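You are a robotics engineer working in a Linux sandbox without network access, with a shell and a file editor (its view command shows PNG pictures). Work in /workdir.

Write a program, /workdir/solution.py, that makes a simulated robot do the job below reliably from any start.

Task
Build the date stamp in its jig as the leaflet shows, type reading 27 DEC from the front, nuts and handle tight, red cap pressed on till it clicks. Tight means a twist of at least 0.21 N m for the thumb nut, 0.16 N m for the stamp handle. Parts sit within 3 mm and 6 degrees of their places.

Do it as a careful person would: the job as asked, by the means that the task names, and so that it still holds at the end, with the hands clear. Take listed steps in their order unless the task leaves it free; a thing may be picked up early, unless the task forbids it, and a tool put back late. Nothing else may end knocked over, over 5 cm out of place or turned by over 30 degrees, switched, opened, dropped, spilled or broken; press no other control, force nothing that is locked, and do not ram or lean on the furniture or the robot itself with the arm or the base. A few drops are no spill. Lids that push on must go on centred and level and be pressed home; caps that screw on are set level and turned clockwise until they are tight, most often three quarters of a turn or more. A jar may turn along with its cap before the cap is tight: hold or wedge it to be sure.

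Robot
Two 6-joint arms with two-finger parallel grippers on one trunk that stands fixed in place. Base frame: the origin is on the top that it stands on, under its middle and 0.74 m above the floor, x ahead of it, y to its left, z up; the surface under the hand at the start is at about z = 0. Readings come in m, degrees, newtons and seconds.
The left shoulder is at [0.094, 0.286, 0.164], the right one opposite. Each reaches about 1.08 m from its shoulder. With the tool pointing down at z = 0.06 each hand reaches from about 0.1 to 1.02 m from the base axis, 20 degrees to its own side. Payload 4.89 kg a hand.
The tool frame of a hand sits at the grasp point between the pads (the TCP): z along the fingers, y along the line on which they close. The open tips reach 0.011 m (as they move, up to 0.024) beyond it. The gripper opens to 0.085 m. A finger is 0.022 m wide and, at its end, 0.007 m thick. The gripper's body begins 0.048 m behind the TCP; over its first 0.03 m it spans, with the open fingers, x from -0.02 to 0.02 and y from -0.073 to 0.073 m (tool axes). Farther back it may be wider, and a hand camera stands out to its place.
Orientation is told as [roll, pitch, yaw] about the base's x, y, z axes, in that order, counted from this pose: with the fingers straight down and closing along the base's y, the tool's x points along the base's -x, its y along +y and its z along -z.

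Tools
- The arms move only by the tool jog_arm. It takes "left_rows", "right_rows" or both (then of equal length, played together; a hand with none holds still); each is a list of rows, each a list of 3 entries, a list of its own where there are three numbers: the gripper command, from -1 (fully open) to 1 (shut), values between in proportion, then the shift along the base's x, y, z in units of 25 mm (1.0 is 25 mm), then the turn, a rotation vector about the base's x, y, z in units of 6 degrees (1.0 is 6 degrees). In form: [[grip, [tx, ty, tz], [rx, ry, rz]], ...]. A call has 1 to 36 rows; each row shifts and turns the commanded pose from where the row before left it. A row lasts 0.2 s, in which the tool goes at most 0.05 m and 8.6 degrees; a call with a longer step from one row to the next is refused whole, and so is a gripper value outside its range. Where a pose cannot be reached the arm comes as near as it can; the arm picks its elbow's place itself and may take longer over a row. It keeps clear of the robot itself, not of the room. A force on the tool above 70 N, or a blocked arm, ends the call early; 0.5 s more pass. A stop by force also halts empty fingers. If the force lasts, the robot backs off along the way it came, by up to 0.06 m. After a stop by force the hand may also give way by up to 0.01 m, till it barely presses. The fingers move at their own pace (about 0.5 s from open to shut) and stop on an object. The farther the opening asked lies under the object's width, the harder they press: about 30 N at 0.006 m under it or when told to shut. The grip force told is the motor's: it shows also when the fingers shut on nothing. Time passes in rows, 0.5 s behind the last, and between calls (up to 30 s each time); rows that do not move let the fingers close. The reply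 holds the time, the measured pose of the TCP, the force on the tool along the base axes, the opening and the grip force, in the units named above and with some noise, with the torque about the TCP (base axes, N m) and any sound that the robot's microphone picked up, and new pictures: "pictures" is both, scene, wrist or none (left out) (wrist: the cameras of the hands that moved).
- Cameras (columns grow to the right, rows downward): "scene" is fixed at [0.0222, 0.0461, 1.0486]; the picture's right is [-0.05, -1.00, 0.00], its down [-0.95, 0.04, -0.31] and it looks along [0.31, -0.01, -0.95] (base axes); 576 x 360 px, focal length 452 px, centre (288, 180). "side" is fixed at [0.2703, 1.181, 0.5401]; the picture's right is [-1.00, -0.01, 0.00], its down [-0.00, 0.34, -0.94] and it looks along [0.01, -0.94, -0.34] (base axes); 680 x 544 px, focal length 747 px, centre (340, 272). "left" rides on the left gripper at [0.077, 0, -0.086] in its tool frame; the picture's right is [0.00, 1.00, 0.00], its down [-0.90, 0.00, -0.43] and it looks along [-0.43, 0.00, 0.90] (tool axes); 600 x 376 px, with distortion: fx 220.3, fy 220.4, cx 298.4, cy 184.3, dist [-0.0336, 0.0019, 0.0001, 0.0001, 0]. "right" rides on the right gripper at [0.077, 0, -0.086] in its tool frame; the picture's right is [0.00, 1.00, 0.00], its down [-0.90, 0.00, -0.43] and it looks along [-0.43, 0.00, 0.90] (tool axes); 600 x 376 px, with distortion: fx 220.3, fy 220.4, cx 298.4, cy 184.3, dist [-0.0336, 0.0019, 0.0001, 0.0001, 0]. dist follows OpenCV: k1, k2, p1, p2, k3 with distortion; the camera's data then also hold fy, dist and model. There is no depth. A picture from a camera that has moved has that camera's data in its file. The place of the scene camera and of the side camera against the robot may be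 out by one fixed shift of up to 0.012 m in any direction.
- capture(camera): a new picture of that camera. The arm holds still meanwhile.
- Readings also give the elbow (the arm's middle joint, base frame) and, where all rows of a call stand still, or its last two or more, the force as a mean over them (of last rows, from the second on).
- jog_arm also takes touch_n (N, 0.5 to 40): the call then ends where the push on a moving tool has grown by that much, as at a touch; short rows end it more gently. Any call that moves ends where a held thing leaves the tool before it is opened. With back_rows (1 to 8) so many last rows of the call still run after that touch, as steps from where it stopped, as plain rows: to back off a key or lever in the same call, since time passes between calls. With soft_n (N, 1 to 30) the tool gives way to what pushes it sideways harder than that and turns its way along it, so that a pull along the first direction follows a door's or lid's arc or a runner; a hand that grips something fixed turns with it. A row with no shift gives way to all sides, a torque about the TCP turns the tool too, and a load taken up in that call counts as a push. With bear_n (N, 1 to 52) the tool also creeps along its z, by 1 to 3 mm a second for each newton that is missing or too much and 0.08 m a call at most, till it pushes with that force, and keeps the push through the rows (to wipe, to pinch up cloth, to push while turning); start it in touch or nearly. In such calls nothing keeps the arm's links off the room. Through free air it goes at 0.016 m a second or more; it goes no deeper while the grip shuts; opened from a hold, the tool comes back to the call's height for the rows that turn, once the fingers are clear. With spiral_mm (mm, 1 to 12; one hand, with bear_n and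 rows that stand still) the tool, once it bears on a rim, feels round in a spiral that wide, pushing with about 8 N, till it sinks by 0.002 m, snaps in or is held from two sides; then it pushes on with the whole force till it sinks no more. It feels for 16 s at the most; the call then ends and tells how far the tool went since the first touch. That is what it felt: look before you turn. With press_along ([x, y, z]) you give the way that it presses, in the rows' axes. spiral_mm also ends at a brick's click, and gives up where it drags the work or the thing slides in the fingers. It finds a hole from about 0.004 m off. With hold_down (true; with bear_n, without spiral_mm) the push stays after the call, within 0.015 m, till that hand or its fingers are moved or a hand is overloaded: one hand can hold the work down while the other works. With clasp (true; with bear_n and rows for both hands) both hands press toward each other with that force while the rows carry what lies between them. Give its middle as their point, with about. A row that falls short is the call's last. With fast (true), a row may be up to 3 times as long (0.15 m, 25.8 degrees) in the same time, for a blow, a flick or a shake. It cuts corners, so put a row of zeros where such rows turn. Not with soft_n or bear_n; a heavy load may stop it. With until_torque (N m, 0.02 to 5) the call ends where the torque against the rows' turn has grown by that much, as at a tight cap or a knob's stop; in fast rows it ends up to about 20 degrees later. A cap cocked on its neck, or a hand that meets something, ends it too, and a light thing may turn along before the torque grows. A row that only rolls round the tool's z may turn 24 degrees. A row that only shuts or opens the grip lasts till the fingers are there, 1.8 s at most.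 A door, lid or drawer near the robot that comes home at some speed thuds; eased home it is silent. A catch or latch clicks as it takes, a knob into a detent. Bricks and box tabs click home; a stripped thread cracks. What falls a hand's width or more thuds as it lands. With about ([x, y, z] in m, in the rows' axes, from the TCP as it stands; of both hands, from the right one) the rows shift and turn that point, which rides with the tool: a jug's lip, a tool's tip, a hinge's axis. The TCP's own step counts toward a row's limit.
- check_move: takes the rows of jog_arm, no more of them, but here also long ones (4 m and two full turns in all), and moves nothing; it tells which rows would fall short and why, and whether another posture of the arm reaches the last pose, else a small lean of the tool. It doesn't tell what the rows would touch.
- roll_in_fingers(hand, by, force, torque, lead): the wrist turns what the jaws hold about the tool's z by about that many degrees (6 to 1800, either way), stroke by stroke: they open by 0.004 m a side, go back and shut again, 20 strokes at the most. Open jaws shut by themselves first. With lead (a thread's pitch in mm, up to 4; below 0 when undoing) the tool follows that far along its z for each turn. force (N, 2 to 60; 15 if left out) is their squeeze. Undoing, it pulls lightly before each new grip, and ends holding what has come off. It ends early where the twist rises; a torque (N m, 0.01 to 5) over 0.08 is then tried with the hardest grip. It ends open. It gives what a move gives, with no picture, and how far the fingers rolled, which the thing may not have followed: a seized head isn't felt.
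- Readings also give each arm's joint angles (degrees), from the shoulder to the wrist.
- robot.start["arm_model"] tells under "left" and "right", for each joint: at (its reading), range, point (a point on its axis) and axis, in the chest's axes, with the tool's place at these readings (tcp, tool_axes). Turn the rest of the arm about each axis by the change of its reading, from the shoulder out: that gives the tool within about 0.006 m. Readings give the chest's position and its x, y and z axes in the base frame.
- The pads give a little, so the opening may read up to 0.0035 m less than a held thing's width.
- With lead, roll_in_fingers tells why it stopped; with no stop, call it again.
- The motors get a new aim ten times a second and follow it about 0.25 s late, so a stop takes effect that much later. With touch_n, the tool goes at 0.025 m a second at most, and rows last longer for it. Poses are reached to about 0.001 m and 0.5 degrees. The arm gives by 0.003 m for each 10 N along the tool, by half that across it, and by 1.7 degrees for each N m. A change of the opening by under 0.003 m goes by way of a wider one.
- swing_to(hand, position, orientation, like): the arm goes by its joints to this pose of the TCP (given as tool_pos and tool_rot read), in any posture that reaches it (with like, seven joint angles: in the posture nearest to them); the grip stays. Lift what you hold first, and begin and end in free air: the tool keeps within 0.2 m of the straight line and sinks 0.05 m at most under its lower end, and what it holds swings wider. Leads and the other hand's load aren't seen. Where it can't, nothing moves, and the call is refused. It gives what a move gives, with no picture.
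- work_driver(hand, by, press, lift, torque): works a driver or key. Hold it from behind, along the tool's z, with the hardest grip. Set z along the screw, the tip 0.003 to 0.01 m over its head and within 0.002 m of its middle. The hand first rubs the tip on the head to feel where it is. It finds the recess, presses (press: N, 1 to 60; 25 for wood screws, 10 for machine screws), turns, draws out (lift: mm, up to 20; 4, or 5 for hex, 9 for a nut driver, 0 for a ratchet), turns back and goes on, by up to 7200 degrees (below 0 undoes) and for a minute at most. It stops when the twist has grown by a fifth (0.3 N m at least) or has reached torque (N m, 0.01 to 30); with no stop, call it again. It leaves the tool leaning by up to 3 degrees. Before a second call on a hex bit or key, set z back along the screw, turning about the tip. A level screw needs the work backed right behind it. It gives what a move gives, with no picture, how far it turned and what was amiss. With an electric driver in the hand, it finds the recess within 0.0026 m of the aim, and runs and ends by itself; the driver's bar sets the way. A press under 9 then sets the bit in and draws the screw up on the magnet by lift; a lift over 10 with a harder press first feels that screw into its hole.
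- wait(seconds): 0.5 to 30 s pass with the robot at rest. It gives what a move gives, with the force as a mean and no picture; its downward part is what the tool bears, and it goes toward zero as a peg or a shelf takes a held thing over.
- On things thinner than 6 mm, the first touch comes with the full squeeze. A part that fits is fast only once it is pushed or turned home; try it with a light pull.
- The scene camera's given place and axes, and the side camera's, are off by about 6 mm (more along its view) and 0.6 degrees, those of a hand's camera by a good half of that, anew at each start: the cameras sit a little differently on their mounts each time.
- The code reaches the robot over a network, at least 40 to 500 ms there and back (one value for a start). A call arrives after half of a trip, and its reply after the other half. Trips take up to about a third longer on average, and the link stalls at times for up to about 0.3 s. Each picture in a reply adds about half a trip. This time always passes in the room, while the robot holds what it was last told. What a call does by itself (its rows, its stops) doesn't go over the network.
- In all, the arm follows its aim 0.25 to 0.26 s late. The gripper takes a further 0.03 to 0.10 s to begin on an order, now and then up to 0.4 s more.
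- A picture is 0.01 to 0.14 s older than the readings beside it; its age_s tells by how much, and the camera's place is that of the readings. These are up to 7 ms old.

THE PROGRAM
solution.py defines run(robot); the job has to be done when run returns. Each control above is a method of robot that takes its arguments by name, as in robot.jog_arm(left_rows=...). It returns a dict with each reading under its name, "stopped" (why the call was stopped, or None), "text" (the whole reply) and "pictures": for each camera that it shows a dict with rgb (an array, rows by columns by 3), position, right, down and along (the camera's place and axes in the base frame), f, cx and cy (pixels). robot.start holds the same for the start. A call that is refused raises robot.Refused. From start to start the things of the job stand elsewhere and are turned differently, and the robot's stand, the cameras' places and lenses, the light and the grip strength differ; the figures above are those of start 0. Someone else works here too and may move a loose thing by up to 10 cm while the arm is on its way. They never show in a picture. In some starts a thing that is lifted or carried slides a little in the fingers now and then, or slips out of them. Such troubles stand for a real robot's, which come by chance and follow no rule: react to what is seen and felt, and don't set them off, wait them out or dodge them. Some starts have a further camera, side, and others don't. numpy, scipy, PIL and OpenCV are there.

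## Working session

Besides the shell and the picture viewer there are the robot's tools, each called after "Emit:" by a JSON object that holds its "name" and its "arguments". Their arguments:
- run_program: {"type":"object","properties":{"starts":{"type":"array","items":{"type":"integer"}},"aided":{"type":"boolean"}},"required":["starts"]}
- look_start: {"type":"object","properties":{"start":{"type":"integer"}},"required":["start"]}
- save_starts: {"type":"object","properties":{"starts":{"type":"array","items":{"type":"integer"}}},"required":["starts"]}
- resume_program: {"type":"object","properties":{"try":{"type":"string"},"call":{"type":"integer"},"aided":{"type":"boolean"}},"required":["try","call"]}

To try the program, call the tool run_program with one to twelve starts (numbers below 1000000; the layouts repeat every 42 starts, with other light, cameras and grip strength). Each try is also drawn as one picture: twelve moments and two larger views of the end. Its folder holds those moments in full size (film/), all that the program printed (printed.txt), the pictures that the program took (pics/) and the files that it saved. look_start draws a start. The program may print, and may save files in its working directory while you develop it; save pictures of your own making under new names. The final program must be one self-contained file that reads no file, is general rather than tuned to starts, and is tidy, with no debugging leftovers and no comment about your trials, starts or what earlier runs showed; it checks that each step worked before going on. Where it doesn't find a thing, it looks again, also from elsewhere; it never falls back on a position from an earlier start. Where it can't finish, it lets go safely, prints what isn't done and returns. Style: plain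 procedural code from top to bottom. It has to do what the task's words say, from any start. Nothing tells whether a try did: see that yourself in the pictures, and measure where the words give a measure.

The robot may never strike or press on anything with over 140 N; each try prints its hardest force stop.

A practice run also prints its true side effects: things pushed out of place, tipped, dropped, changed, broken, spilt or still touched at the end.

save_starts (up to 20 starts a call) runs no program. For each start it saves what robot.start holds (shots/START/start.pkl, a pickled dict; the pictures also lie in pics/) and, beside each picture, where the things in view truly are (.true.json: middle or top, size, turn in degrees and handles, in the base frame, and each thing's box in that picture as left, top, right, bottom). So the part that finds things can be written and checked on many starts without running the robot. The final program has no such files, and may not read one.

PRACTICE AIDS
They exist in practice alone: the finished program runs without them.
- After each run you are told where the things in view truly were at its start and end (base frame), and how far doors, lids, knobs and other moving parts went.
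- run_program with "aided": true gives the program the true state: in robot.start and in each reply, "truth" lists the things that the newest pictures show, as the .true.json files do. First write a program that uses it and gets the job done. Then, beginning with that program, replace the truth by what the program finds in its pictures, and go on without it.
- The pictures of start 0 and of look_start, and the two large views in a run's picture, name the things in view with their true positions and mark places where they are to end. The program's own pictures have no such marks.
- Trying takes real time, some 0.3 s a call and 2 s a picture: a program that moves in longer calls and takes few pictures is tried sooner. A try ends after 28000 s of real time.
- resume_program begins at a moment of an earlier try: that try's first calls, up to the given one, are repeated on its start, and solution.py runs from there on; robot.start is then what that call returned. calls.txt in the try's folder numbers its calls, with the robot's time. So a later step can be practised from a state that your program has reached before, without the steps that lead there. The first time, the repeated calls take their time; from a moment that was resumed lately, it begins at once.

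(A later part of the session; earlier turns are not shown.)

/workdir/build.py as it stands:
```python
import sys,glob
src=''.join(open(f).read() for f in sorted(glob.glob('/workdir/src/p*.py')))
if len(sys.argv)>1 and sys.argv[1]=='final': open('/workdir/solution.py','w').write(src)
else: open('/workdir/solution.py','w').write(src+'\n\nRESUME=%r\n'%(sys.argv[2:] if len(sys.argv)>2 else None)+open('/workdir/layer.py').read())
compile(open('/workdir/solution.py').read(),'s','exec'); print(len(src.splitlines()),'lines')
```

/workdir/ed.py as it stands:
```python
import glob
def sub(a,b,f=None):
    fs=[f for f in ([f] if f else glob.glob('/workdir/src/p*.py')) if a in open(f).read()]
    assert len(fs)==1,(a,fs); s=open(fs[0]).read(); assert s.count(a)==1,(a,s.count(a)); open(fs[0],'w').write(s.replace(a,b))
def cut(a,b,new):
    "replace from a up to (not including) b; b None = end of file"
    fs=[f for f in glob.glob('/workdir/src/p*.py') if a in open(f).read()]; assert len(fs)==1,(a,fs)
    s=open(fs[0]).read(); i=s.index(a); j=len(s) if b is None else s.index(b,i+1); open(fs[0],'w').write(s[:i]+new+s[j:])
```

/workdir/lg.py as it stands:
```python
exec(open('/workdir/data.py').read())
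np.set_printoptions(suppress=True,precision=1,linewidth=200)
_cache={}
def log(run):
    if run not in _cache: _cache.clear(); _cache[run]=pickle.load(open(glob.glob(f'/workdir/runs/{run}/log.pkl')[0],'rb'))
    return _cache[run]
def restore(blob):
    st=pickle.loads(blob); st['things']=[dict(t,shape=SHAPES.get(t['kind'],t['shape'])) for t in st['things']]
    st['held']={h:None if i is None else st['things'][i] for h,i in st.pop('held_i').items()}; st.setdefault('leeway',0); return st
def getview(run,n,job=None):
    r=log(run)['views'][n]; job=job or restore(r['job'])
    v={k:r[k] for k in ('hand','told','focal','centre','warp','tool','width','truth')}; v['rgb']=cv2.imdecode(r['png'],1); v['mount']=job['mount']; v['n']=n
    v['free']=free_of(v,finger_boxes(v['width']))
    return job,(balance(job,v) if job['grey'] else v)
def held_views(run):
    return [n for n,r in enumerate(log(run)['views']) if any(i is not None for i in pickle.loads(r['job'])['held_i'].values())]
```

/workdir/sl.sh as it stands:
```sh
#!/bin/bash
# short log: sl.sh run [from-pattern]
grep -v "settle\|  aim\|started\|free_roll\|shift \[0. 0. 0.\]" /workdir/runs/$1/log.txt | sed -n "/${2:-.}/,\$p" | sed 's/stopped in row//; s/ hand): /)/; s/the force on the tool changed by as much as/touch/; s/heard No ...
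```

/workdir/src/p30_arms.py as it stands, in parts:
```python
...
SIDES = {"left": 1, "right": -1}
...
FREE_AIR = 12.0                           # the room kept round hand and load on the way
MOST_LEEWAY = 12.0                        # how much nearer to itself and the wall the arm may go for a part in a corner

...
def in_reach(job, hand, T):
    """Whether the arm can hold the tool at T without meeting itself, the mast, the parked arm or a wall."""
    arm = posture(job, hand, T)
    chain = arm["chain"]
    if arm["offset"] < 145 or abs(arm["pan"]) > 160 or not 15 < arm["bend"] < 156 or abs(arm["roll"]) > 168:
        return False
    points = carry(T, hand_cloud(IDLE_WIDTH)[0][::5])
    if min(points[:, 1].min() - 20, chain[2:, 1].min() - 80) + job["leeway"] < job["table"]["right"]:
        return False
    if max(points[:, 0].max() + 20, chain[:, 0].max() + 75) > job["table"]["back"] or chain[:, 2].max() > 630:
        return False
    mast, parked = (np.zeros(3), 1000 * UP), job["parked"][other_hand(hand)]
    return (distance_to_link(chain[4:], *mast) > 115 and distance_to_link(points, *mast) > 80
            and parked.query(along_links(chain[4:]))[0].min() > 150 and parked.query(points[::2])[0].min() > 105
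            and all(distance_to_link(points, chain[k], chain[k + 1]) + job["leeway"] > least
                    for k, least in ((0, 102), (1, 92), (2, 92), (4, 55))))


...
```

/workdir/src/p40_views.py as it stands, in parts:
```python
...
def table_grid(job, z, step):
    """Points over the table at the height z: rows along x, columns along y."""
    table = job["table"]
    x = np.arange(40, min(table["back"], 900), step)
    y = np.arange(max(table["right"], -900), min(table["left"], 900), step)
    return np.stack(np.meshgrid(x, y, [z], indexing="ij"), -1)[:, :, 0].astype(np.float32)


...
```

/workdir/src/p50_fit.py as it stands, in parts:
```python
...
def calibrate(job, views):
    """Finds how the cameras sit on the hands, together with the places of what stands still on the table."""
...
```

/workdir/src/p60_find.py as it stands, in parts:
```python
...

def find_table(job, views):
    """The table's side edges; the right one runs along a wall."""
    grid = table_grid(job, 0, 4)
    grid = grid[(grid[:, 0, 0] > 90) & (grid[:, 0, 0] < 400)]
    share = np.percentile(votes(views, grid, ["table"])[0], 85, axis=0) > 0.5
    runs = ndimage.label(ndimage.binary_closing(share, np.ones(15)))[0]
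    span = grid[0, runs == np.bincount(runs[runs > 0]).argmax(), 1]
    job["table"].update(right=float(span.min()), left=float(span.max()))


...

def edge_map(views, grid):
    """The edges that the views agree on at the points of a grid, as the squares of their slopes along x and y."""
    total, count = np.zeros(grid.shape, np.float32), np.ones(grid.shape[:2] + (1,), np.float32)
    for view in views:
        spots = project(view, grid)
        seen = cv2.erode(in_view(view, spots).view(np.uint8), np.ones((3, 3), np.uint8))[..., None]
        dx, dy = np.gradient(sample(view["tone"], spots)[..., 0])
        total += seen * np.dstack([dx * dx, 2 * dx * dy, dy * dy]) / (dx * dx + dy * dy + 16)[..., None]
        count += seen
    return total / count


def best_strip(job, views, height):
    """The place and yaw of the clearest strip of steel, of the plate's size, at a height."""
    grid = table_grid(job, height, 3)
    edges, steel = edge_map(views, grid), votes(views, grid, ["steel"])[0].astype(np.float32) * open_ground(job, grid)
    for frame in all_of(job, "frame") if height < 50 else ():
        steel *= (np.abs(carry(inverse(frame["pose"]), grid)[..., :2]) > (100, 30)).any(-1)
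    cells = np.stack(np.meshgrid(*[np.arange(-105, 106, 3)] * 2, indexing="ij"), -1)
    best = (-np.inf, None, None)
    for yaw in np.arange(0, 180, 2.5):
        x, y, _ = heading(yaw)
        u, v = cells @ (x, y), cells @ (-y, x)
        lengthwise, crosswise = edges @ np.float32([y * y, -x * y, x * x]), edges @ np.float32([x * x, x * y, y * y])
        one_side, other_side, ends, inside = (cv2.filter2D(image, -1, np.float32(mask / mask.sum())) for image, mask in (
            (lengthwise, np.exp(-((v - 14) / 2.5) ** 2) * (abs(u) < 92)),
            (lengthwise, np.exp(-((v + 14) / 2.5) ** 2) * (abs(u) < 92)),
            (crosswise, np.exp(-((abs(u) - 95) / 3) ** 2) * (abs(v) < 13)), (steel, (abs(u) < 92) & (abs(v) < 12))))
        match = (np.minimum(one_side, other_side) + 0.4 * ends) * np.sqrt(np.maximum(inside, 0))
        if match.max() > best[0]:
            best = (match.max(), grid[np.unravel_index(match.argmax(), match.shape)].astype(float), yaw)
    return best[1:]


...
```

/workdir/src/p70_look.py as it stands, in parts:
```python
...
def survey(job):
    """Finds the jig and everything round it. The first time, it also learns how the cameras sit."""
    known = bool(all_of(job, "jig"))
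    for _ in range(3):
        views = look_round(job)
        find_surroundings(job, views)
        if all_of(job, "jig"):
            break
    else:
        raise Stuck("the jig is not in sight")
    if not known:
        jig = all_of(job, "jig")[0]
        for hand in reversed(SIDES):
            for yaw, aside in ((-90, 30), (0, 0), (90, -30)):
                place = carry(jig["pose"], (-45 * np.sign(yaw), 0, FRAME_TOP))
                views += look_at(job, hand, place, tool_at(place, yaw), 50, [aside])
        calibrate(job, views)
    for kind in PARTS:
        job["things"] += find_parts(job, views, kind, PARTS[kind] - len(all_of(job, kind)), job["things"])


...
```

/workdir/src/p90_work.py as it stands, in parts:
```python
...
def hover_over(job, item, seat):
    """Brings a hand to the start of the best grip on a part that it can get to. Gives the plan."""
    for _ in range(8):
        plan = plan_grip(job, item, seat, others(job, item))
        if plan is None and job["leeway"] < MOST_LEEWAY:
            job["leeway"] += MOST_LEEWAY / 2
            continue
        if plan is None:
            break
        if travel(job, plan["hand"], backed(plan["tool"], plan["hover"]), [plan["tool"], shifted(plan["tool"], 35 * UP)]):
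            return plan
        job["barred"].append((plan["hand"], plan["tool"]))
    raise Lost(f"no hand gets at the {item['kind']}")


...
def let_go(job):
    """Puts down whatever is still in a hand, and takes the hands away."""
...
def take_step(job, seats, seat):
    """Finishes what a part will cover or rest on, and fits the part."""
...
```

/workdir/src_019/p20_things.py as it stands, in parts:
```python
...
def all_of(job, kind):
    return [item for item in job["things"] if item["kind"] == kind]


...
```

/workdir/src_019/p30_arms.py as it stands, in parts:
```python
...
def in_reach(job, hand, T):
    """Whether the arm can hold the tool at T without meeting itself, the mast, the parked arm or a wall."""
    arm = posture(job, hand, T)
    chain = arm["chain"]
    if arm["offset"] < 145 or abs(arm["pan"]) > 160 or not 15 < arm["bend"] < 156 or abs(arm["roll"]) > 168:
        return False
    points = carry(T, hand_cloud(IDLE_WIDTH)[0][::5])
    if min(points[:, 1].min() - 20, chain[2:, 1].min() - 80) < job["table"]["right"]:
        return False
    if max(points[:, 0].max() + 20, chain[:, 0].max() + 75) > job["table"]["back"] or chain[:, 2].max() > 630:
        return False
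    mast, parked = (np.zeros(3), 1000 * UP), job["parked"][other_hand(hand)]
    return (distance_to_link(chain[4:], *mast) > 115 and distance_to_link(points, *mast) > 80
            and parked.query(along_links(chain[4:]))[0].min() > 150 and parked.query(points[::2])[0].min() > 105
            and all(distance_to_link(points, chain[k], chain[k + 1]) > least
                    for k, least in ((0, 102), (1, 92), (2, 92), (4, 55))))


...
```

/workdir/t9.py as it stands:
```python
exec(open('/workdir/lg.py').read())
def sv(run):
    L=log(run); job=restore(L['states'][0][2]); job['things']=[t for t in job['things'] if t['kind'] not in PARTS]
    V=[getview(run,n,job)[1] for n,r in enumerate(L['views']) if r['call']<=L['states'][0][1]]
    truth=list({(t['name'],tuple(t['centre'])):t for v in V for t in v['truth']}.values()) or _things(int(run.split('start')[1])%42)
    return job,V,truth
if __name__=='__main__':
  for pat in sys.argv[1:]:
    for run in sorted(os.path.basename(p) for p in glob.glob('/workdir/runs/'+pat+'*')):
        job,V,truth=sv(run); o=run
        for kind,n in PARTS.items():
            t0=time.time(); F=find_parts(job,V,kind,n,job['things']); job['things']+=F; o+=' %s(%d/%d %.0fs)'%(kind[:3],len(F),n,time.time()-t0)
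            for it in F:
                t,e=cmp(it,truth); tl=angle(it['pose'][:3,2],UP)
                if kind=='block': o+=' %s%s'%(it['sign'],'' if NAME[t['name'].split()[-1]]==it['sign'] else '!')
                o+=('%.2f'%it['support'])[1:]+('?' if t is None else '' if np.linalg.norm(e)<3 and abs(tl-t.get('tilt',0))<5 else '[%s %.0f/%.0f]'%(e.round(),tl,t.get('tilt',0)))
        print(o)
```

View /workdir/v/a.png

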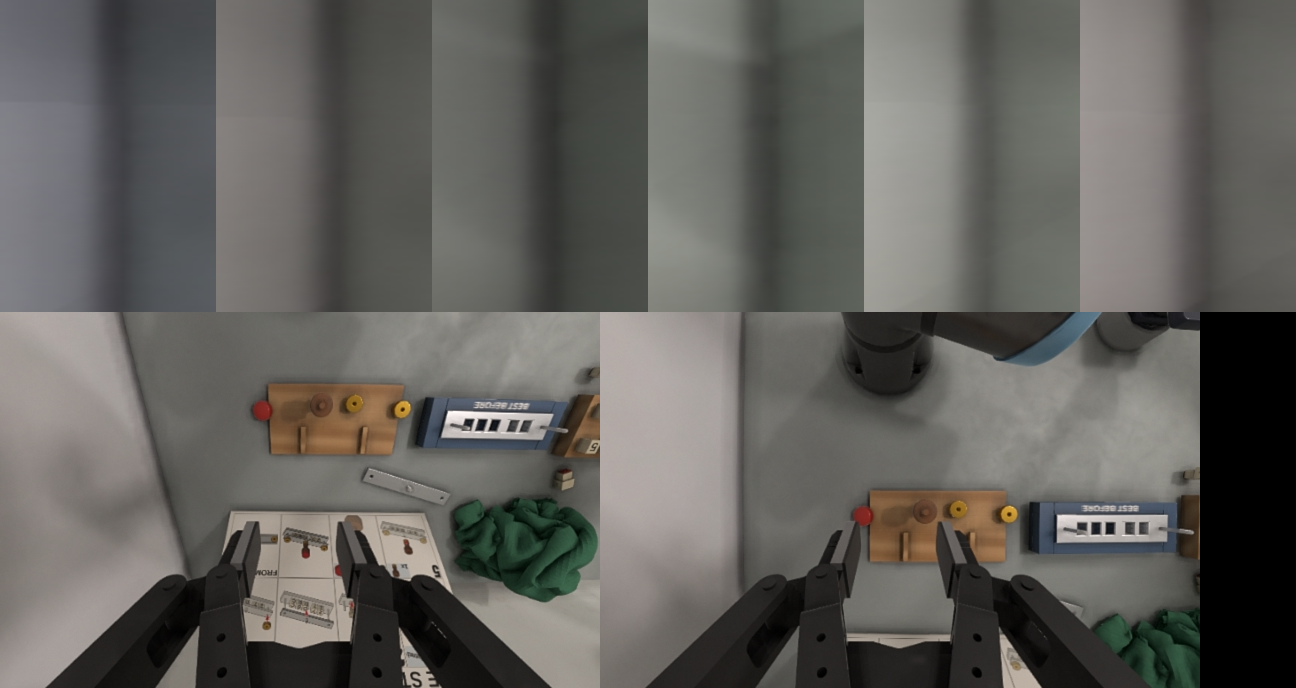

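```bash
cd /workdir && cat > e1.py <<'EOF'
from ed import *
sub('''    job["table"].update(right=float(span.min()), left=float(span.max()))
''','''    foot = grid[:, np.abs(grid[0, :, 1] - span.min() + 8) < 22]
    job["table"].update(right=float(foot[0, edge_map(views, foot)[..., 2].mean(0).argmax(), 1]), left=float(span.max()))
''')
sub('''chain[k + 1]) + job["leeway"] > least''','''chain[k + 1]) > least''')
sub('''MOST_LEEWAY = 12.0                        # how much nearer to itself and the wall the arm may go for a part in a corner''','''LEEWAY = 8.0                              # how much nearer to the wall the arm may go for a part in a corner''')
sub('''        if plan is None and job["leeway"] < MOST_LEEWAY:
            job["leeway"] += MOST_LEEWAY / 2
            continue
''','''        if plan is None and not job["leeway"]:
            job["leeway"] = LEEWAY
            continue
''')
# edge_map is needed first
import re
s=open('/workdir/src/p60_find.py').read(); i=s.index('def edge_map'); j=s.index('def best_strip'); em=s[i:j]; s=s[:i]+s[j:]
s=s.replace('def find_table(',em+'def find_table('); open('/workdir/src/p60_find.py','w').write(s)
EOF
python3 e1.py; cat > t28.py <<'EOF'
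exec(open('/workdir/t9.py').read().split("if __name__")[0])
for run in sorted(os.path.basename(p) for p in glob.glob('/workdir/runs/01[789]_*')+glob.glob('/workdir/runs/020*')):
    job,V,truth=sv(run); jy=all_of(job,'jig')[0]['pose'][1,3]; job['table']={"left": np.inf, "right": -np.inf, "back": np.inf}; job['mount'].update({h:np.eye(4) for h in SIDES})
    find_table(job,V[:12]); print(round(job['table']['right']-jy),end=' ')
EOF
python3 t28.py
```

```text
-633 -625 -633 -633 -633 -629 -631 -616 -637 -629 -629 -623 -633 -625 -616 -633 -629 -629 -629 -623 -621 -631 -629 -625 -631 -629 -629 -633 
```

```bash
cd /workdir && cat > e1.py <<'EOF'
from ed import *
sub('''    grid = table_grid(job, 0, 4)
    grid = grid[(grid[:, 0, 0] > 90) & (grid[:, 0, 0] < 400)]
''','''    grid = np.stack(np.meshgrid(np.arange(90, 400, 4.0), np.arange(-900, 900, 3.0), [0], indexing="ij"), -1)[:, :, 0]
''')
sub('np.ones(15)','np.ones(20)')
sub('''        calibrate(job, views)
''','''        calibrate(job, views)
        find_table(job, views)
''')
EOF
python3 e1.py; sed -i "s/; job\['mount'\].update({h:np.eye(4) for h in SIDES})//; s/V\[:12\]); print(round(job\['table'\]\['right'\]-jy)/V); print((round(job['table']['right']-jy),round(job['table']['left']-jy))/" t28.py; python3 t28.py; cat > e2.py <<'EOF'
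job['table']['right']=-683.0
try: take_step(job,seats,seats[-1])
except Stuck as e: print(e)
let_go(job)
EOF
python3 build.py dev 020_start112 671 e2.py
```

```text
(-630, 615) (-630, 615) (-627, 615) (-630, 615) (-629, 616) (-630, 615) (-628, 614) (-628, 614) (-627, 615) (-629, 613) (-630, 615) (-628, 614) (-629, 616) (-630, 615) (-628, 614) (-629, 613) (-629, 616) (-629, 613) (-630, 615) (-628, 614) (-629, 613) (-628, 614) (-630, 615) (-630, 615) (-628, 614) (-629, 613) (-630, 615) (-630, 615) 1864 lines
```

Emit:
{"name": "resume_program", "arguments": {"try": "020_start112", "call": 671, "aided": true}}

```text
start 112: the program ran to its end; ended at 1337 s after 152 calls; force stops 0; side effects: none; picture: runs/023_start112/film.png
truly, at the start (base frame, m): type block letter c middle [0.18, 0.247, 0.026], turned -90.0 degrees; type block seven middle [0.272, 0.303, 0.02], turned 53.0 degrees; type block letter e middle [0.18, 0.133, 0.026], turned -90.0 degrees; type block two middle [0.333, 0.187, 0.02], turned -69.0 degrees; type block letter d middle [0.24, 0.171, 0.026], turned -90.0 degrees; stamp top plate middle [0.287, -0.018, 0.011], turned 88.0 degrees; thumb nut middle [0.161, -0.239, 0.016], turned -154.0 degrees; thumb nut middle [0.168, -0.298, 0.016], turned 58.0 degrees; stamp handle middle [0.18, -0.365, 0.045], turned -90.0 degrees; red handle cap middle [0.17, -0.461, 0.012], turned -66.0 degrees; date stamp leaflet middle [0.471, -0.295, 0.133], turned -86.0 degrees; green staff t-shirt middle [0.457, 0.093, 0.044]; stamp parts board middle [0.21, -0.335, 0.011], turned -90.0 degrees; stamp frame middle [0.21, -0.055, 0.048], turned -90.0 degrees; type block five middle [0.24, 0.133, 0.026], turned -90.0 degrees;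 blue stamp jig middle [0.21, -0.055, 0.014], turned -90.0 degrees
truly, at the end (base frame, m): type block letter c middle [0.21, -0.108, 0.034], turned -90.0 degrees; type block letter e middle [0.21, -0.084, 0.034], turned -90.0 degrees; type block two middle [0.21, -0.003, 0.034], turned -90.0 degrees; type block letter d middle [0.21, -0.06, 0.034], turned -90.0 degrees; stamp top plate middle [0.21, -0.055, 0.064], turned 90.0 degrees; thumb nut middle [0.209, 0.027, 0.069], turned -43.0 degrees; thumb nut middle [0.21, -0.137, 0.069], turned -26.0 degrees; stamp handle middle [0.21, -0.055, 0.099], turned -118.0 degrees; red handle cap middle [0.21, -0.055, 0.136], turned -27.0 degrees; date stamp leaflet middle [0.471, -0.295, 0.133], turned -86.0 degrees; stamp parts board middle [0.21, -0.335, 0.011], turned -90.0 degrees; type block letter n middle [0.239, 0.209, 0.026], turned -90.0 degrees; type case middle [0.209, 0.19, 0.013], turned -90.0 degrees
truly, parts that move: door lever turns from 0 (shut) to 40 (open) degrees: -0 at the start, -0 to -0 on the way, -0 at the end
red cap: no hand gets at the cap; looking again
red cap: no hand gets at the cap; looking again
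red cap: fitted
```

```bash
cd /workdir && ./sl.sh 023_start112 . 150 | grep -v "^\[[0-9 s]*\]        " | head -50
```

```text
[671 1130s] ==== step red cap real 1 cpu 0
[671 1130s] == install red cap
[671 1130s]  plan cpu 0.9 None
[672 1130s]    short: right hand : row 17, 19 (row 17: the arm would meet the robot's body; short by 0.012 m and 1.0 degrees; no clear posture reaches
[673 1130s]    short: right hand : row 22, 23 (row 22: the arm would meet the robot's body; short by 0.029 m and 0.0 degrees; no clear posture reaches
[674 1130s]    short: right hand : row 23 (row 23: the arm would meet the robot's body; short by 0.018 m and 0.0 degrees; no clear posture reaches the
[675 1130s]    short: right hand : row 22 (row 22: the arm would meet the robot's body; short by 0.04 m and 0.0 degrees; no clear posture reaches the 
[675 1130s]    route right [ 237.7 -475.2  198.6] None cpu 0.3
[681 1140s]  sight v[0, 1] cap at [ 170.4 -461.    12.4] tilt 21 s0.87  ERR [0.4 0.  0.4] tilt 20 cpu 0.1
[681 1140s]  plan cpu 0.7 right direct=False plain=False w31 open47 cost17.0 lean 45 roll 47 grip [ 4.7 -1.7 31. ]
[682 1140s]    short: right hand : row 8, 9 (row 8: the arm would meet the robot's body; short by 0.004 m and 0.0 degrees; no clear posture reaches th
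[683 1140s]    short: right hand : row 11, 12 (row 11: the arm would meet the robot's body; short by 0.004 m and 0.0 degrees; no clear posture reaches
[684 1140s]    short: right hand : row 15 (row 15: the arm would meet the robot's body; short by 0.033 m and 0.0 degrees; no clear posture reaches the
[685 1140s]    short: right hand : row 16, 17 (row 16: the arm would meet the robot's body; short by 0.007 m and 0.0 degrees; no clear posture reaches
[685 1140s]    route right [ 203.2 -486.9   65.8] None cpu 0.1
[685 1140s]  plan cpu 0.7 right direct=False plain=False w31 open47 cost17.6 lean 45 roll -133 grip [ 4.7 -1.7 31. ]
[686 1140s]    short: right hand : row 28, 29 (row 28: the arm would meet the robot's body; short by 0.004 m and 0.0 degrees; no clear posture reaches
[687 1140s]    short: right hand : row 31 (row 31: the arm would meet the robot's body; short by 0.009 m and 0.0 degrees; no clear posture reaches the
[688 1140s]    short: right hand : row 34 (row 34: the arm would meet the robot's body; short by 0.007 m and 0.0 degrees; no clear posture reaches the
[689 1140s]    short: right hand : row 19 (row 19: the arm would meet the robot's body; short by 0.004 m and 0.0 degrees; no clear posture reaches the
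[689 1140s]    route right [ 203.2 -486.9   65.8] None cpu 0.3
[689 1140s]  plan cpu 0.7 None
[689 1140s]  plan cpu 0.7 None
[689 1140s] grasp raised no hand gets at the cap
[693 1148s]    short: right hand : row 3 (row 3: the arm would meet the robot's body; short by 0.032 m and 1.0 degrees; another posture of the arm rea
[694 1148s]    short: right hand : row 3 (row 3: the arm would meet the robot's body; short by 0.032 m and 1.0 degrees; another posture of the arm rea
[695 1148s]    short: right hand : row 3 (row 3: the arm would meet the robot's body; short by 0.032 m and 1.0 degrees; another posture of the arm rea
[696 1148s]    short: right hand : row 3 (row 3: the arm would meet the robot's body; short by 0.032 m and 1.0 degrees; another posture of the arm rea
[696 1148s]    route right [ 240.  -462.5  225.1] None cpu 0.0
[702 1154s] search_near cpu 0 [ 170.4 -461.    12.4] ['cap at [ 170.2 -461.2   10.4] tilt 11 s0.88']
[702 1154s]  plan cpu 0.2 right direct=False plain=False w31 open49 cost10.0 lean 39 roll -146 grip [ 2.7 -1.  28.1]
[708 1166s]  sight v[5, 6] cap at [ 170.1 -461.    11.6] tilt 19 s0.80  ERR [ 0.1  0.  -0.4] tilt 20 cpu 0.1
[708 1166s]  plan cpu 0.7 None
[708 1166s] grasp raised no hand gets at the cap
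[725 1188s]    route left [435.  230.4 325.3] None cpu 0.0
[742 1204s]    route right [ 435.  -319.   331.3] None cpu 0.0
[742 1204s] survey cpu 5 {'left': 552, 'right': -683, 'back': 591} views 17
[742 1204s]  plan cpu 0.8 None
[746 1214s]    short: right hand : row 6, 7, 8, 9 (row 6: the arm would meet the robot's body; short by 0.004 m and 8.0 degrees; another posture of th
[747 1214s]    short: right hand : row 4, 5, 6, 7, 8, 9, 10, 11, 12, 13, 14, 15, 16, 17, 18, 19 (row 4: the arm would meet the robot's body; short by 
[750 1224s]  sight v[17, 18] cap at [ 170.4 -460.9   11.8] tilt 19 s0.85  ERR [ 0.4  0.1 -0.2] tilt 20 cpu 0.1
[750 1224s]  plan cpu 0.8 right direct=False plain=False w31 open47 cost21.4 lean 53 roll 40 grip [ 9.1  0.  29.8]
[751 1224s]    short: right hand : row 29 (row 29: the arm would meet the robot's body; short by 0.028 m and 0.0 degrees; no clear posture reaches the
[752 1224s]    short: right hand : row 34 (row 34: the arm would meet the robot's body; short by 0.028 m and 0.0 degrees; no clear posture reaches the
[756 1235s]  confirm cap at [ 170.7 -461.    12.1] tilt 21 s0.86  ERR [0.7 0.  0.1] tilt 20
[759 1238s]    stop jog_arm {} None  F [-0.4, -0.3, 0.0] Tz 0.02 z 35.8 OOR 
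[760 1240s]    stop jog_arm {} None  F [-0.4, -0.5, -0.1] Tz -0.04 z 35.0 OOR 
[762 1243s]    stop jog_arm {} None  F [0.3, -0.4, -0.7] Tz 0.02 z 33.9 OOR 
[763 1244s]    stop jog_arm {} None  F [-0.4, 0.5, -0.2] Tz 0.0 z 34.0 OOR 
[764 1246s]    stop jog_arm {} None  F [-0.8, -0.3, 0.2] Tz -0.01 z 34.5 OOR 
```

```bash
cd /workdir; ls; wc -l src/p*.py; cat build.py
```

```text
__pycache__
build.py
c1.py
c2.py
c3.py
cl.py
data.py
dev.py
e1.py
e2.py
ed.py
exp1.py
exp2.py
exp3.py
exp4.py
exp5.py
g1.py
g2.py
gather.py
k1.py
k2.py
k3.py
layer.py
lg.py
lib.py
mont.py
off.py
pics
runs
scene.py
shots
sl.sh
solution.py
src
src_018
src_019
src_old
start0
t1.py
t10.py
t11.py
t12.py
t13.py
t14.py
t15.py
t16.py
t17.py
t18.py
t19.py
t2.py
t20.py
t21.py
t22.py
t23.py
t24.py
t25.py
t26.py
t27.py
t28.py
t3.py
t4.py
t5.py
t6.py
t7.py
t8.py
t9.py
tr.py
v
why.py
  150 src/p10_geom.py
   58 src/p20_things.py
  321 src/p30_arms.py
  130 src/p40_views.py
  171 src/p50_fit.py
   73 src/p55_signs.py
   92 src/p57_lie.py
  189 src/p60_find.py
  136 src/p70_look.py
  158 src/p80_grips.py
  386 src/p90_work.py
 1864 total
import sys,glob
src=''.join(open(f).read() for f in sorted(glob.glob('/workdir/src/p*.py')))
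if len(sys.argv)>1 and sys.argv[1]=='final': open('/workdir/solution.py','w').write(src)
else: open('/workdir/solution.py','w').write(src+'\n\nRESUME=%r\n'%(sys.argv[2:] if len(sys.argv)>2 else None)+open('/workdir/layer.py').read())
compile(open('/workdir/solution.py').read(),'s','exec'); print(len(src.splitlines()),'lines')
```

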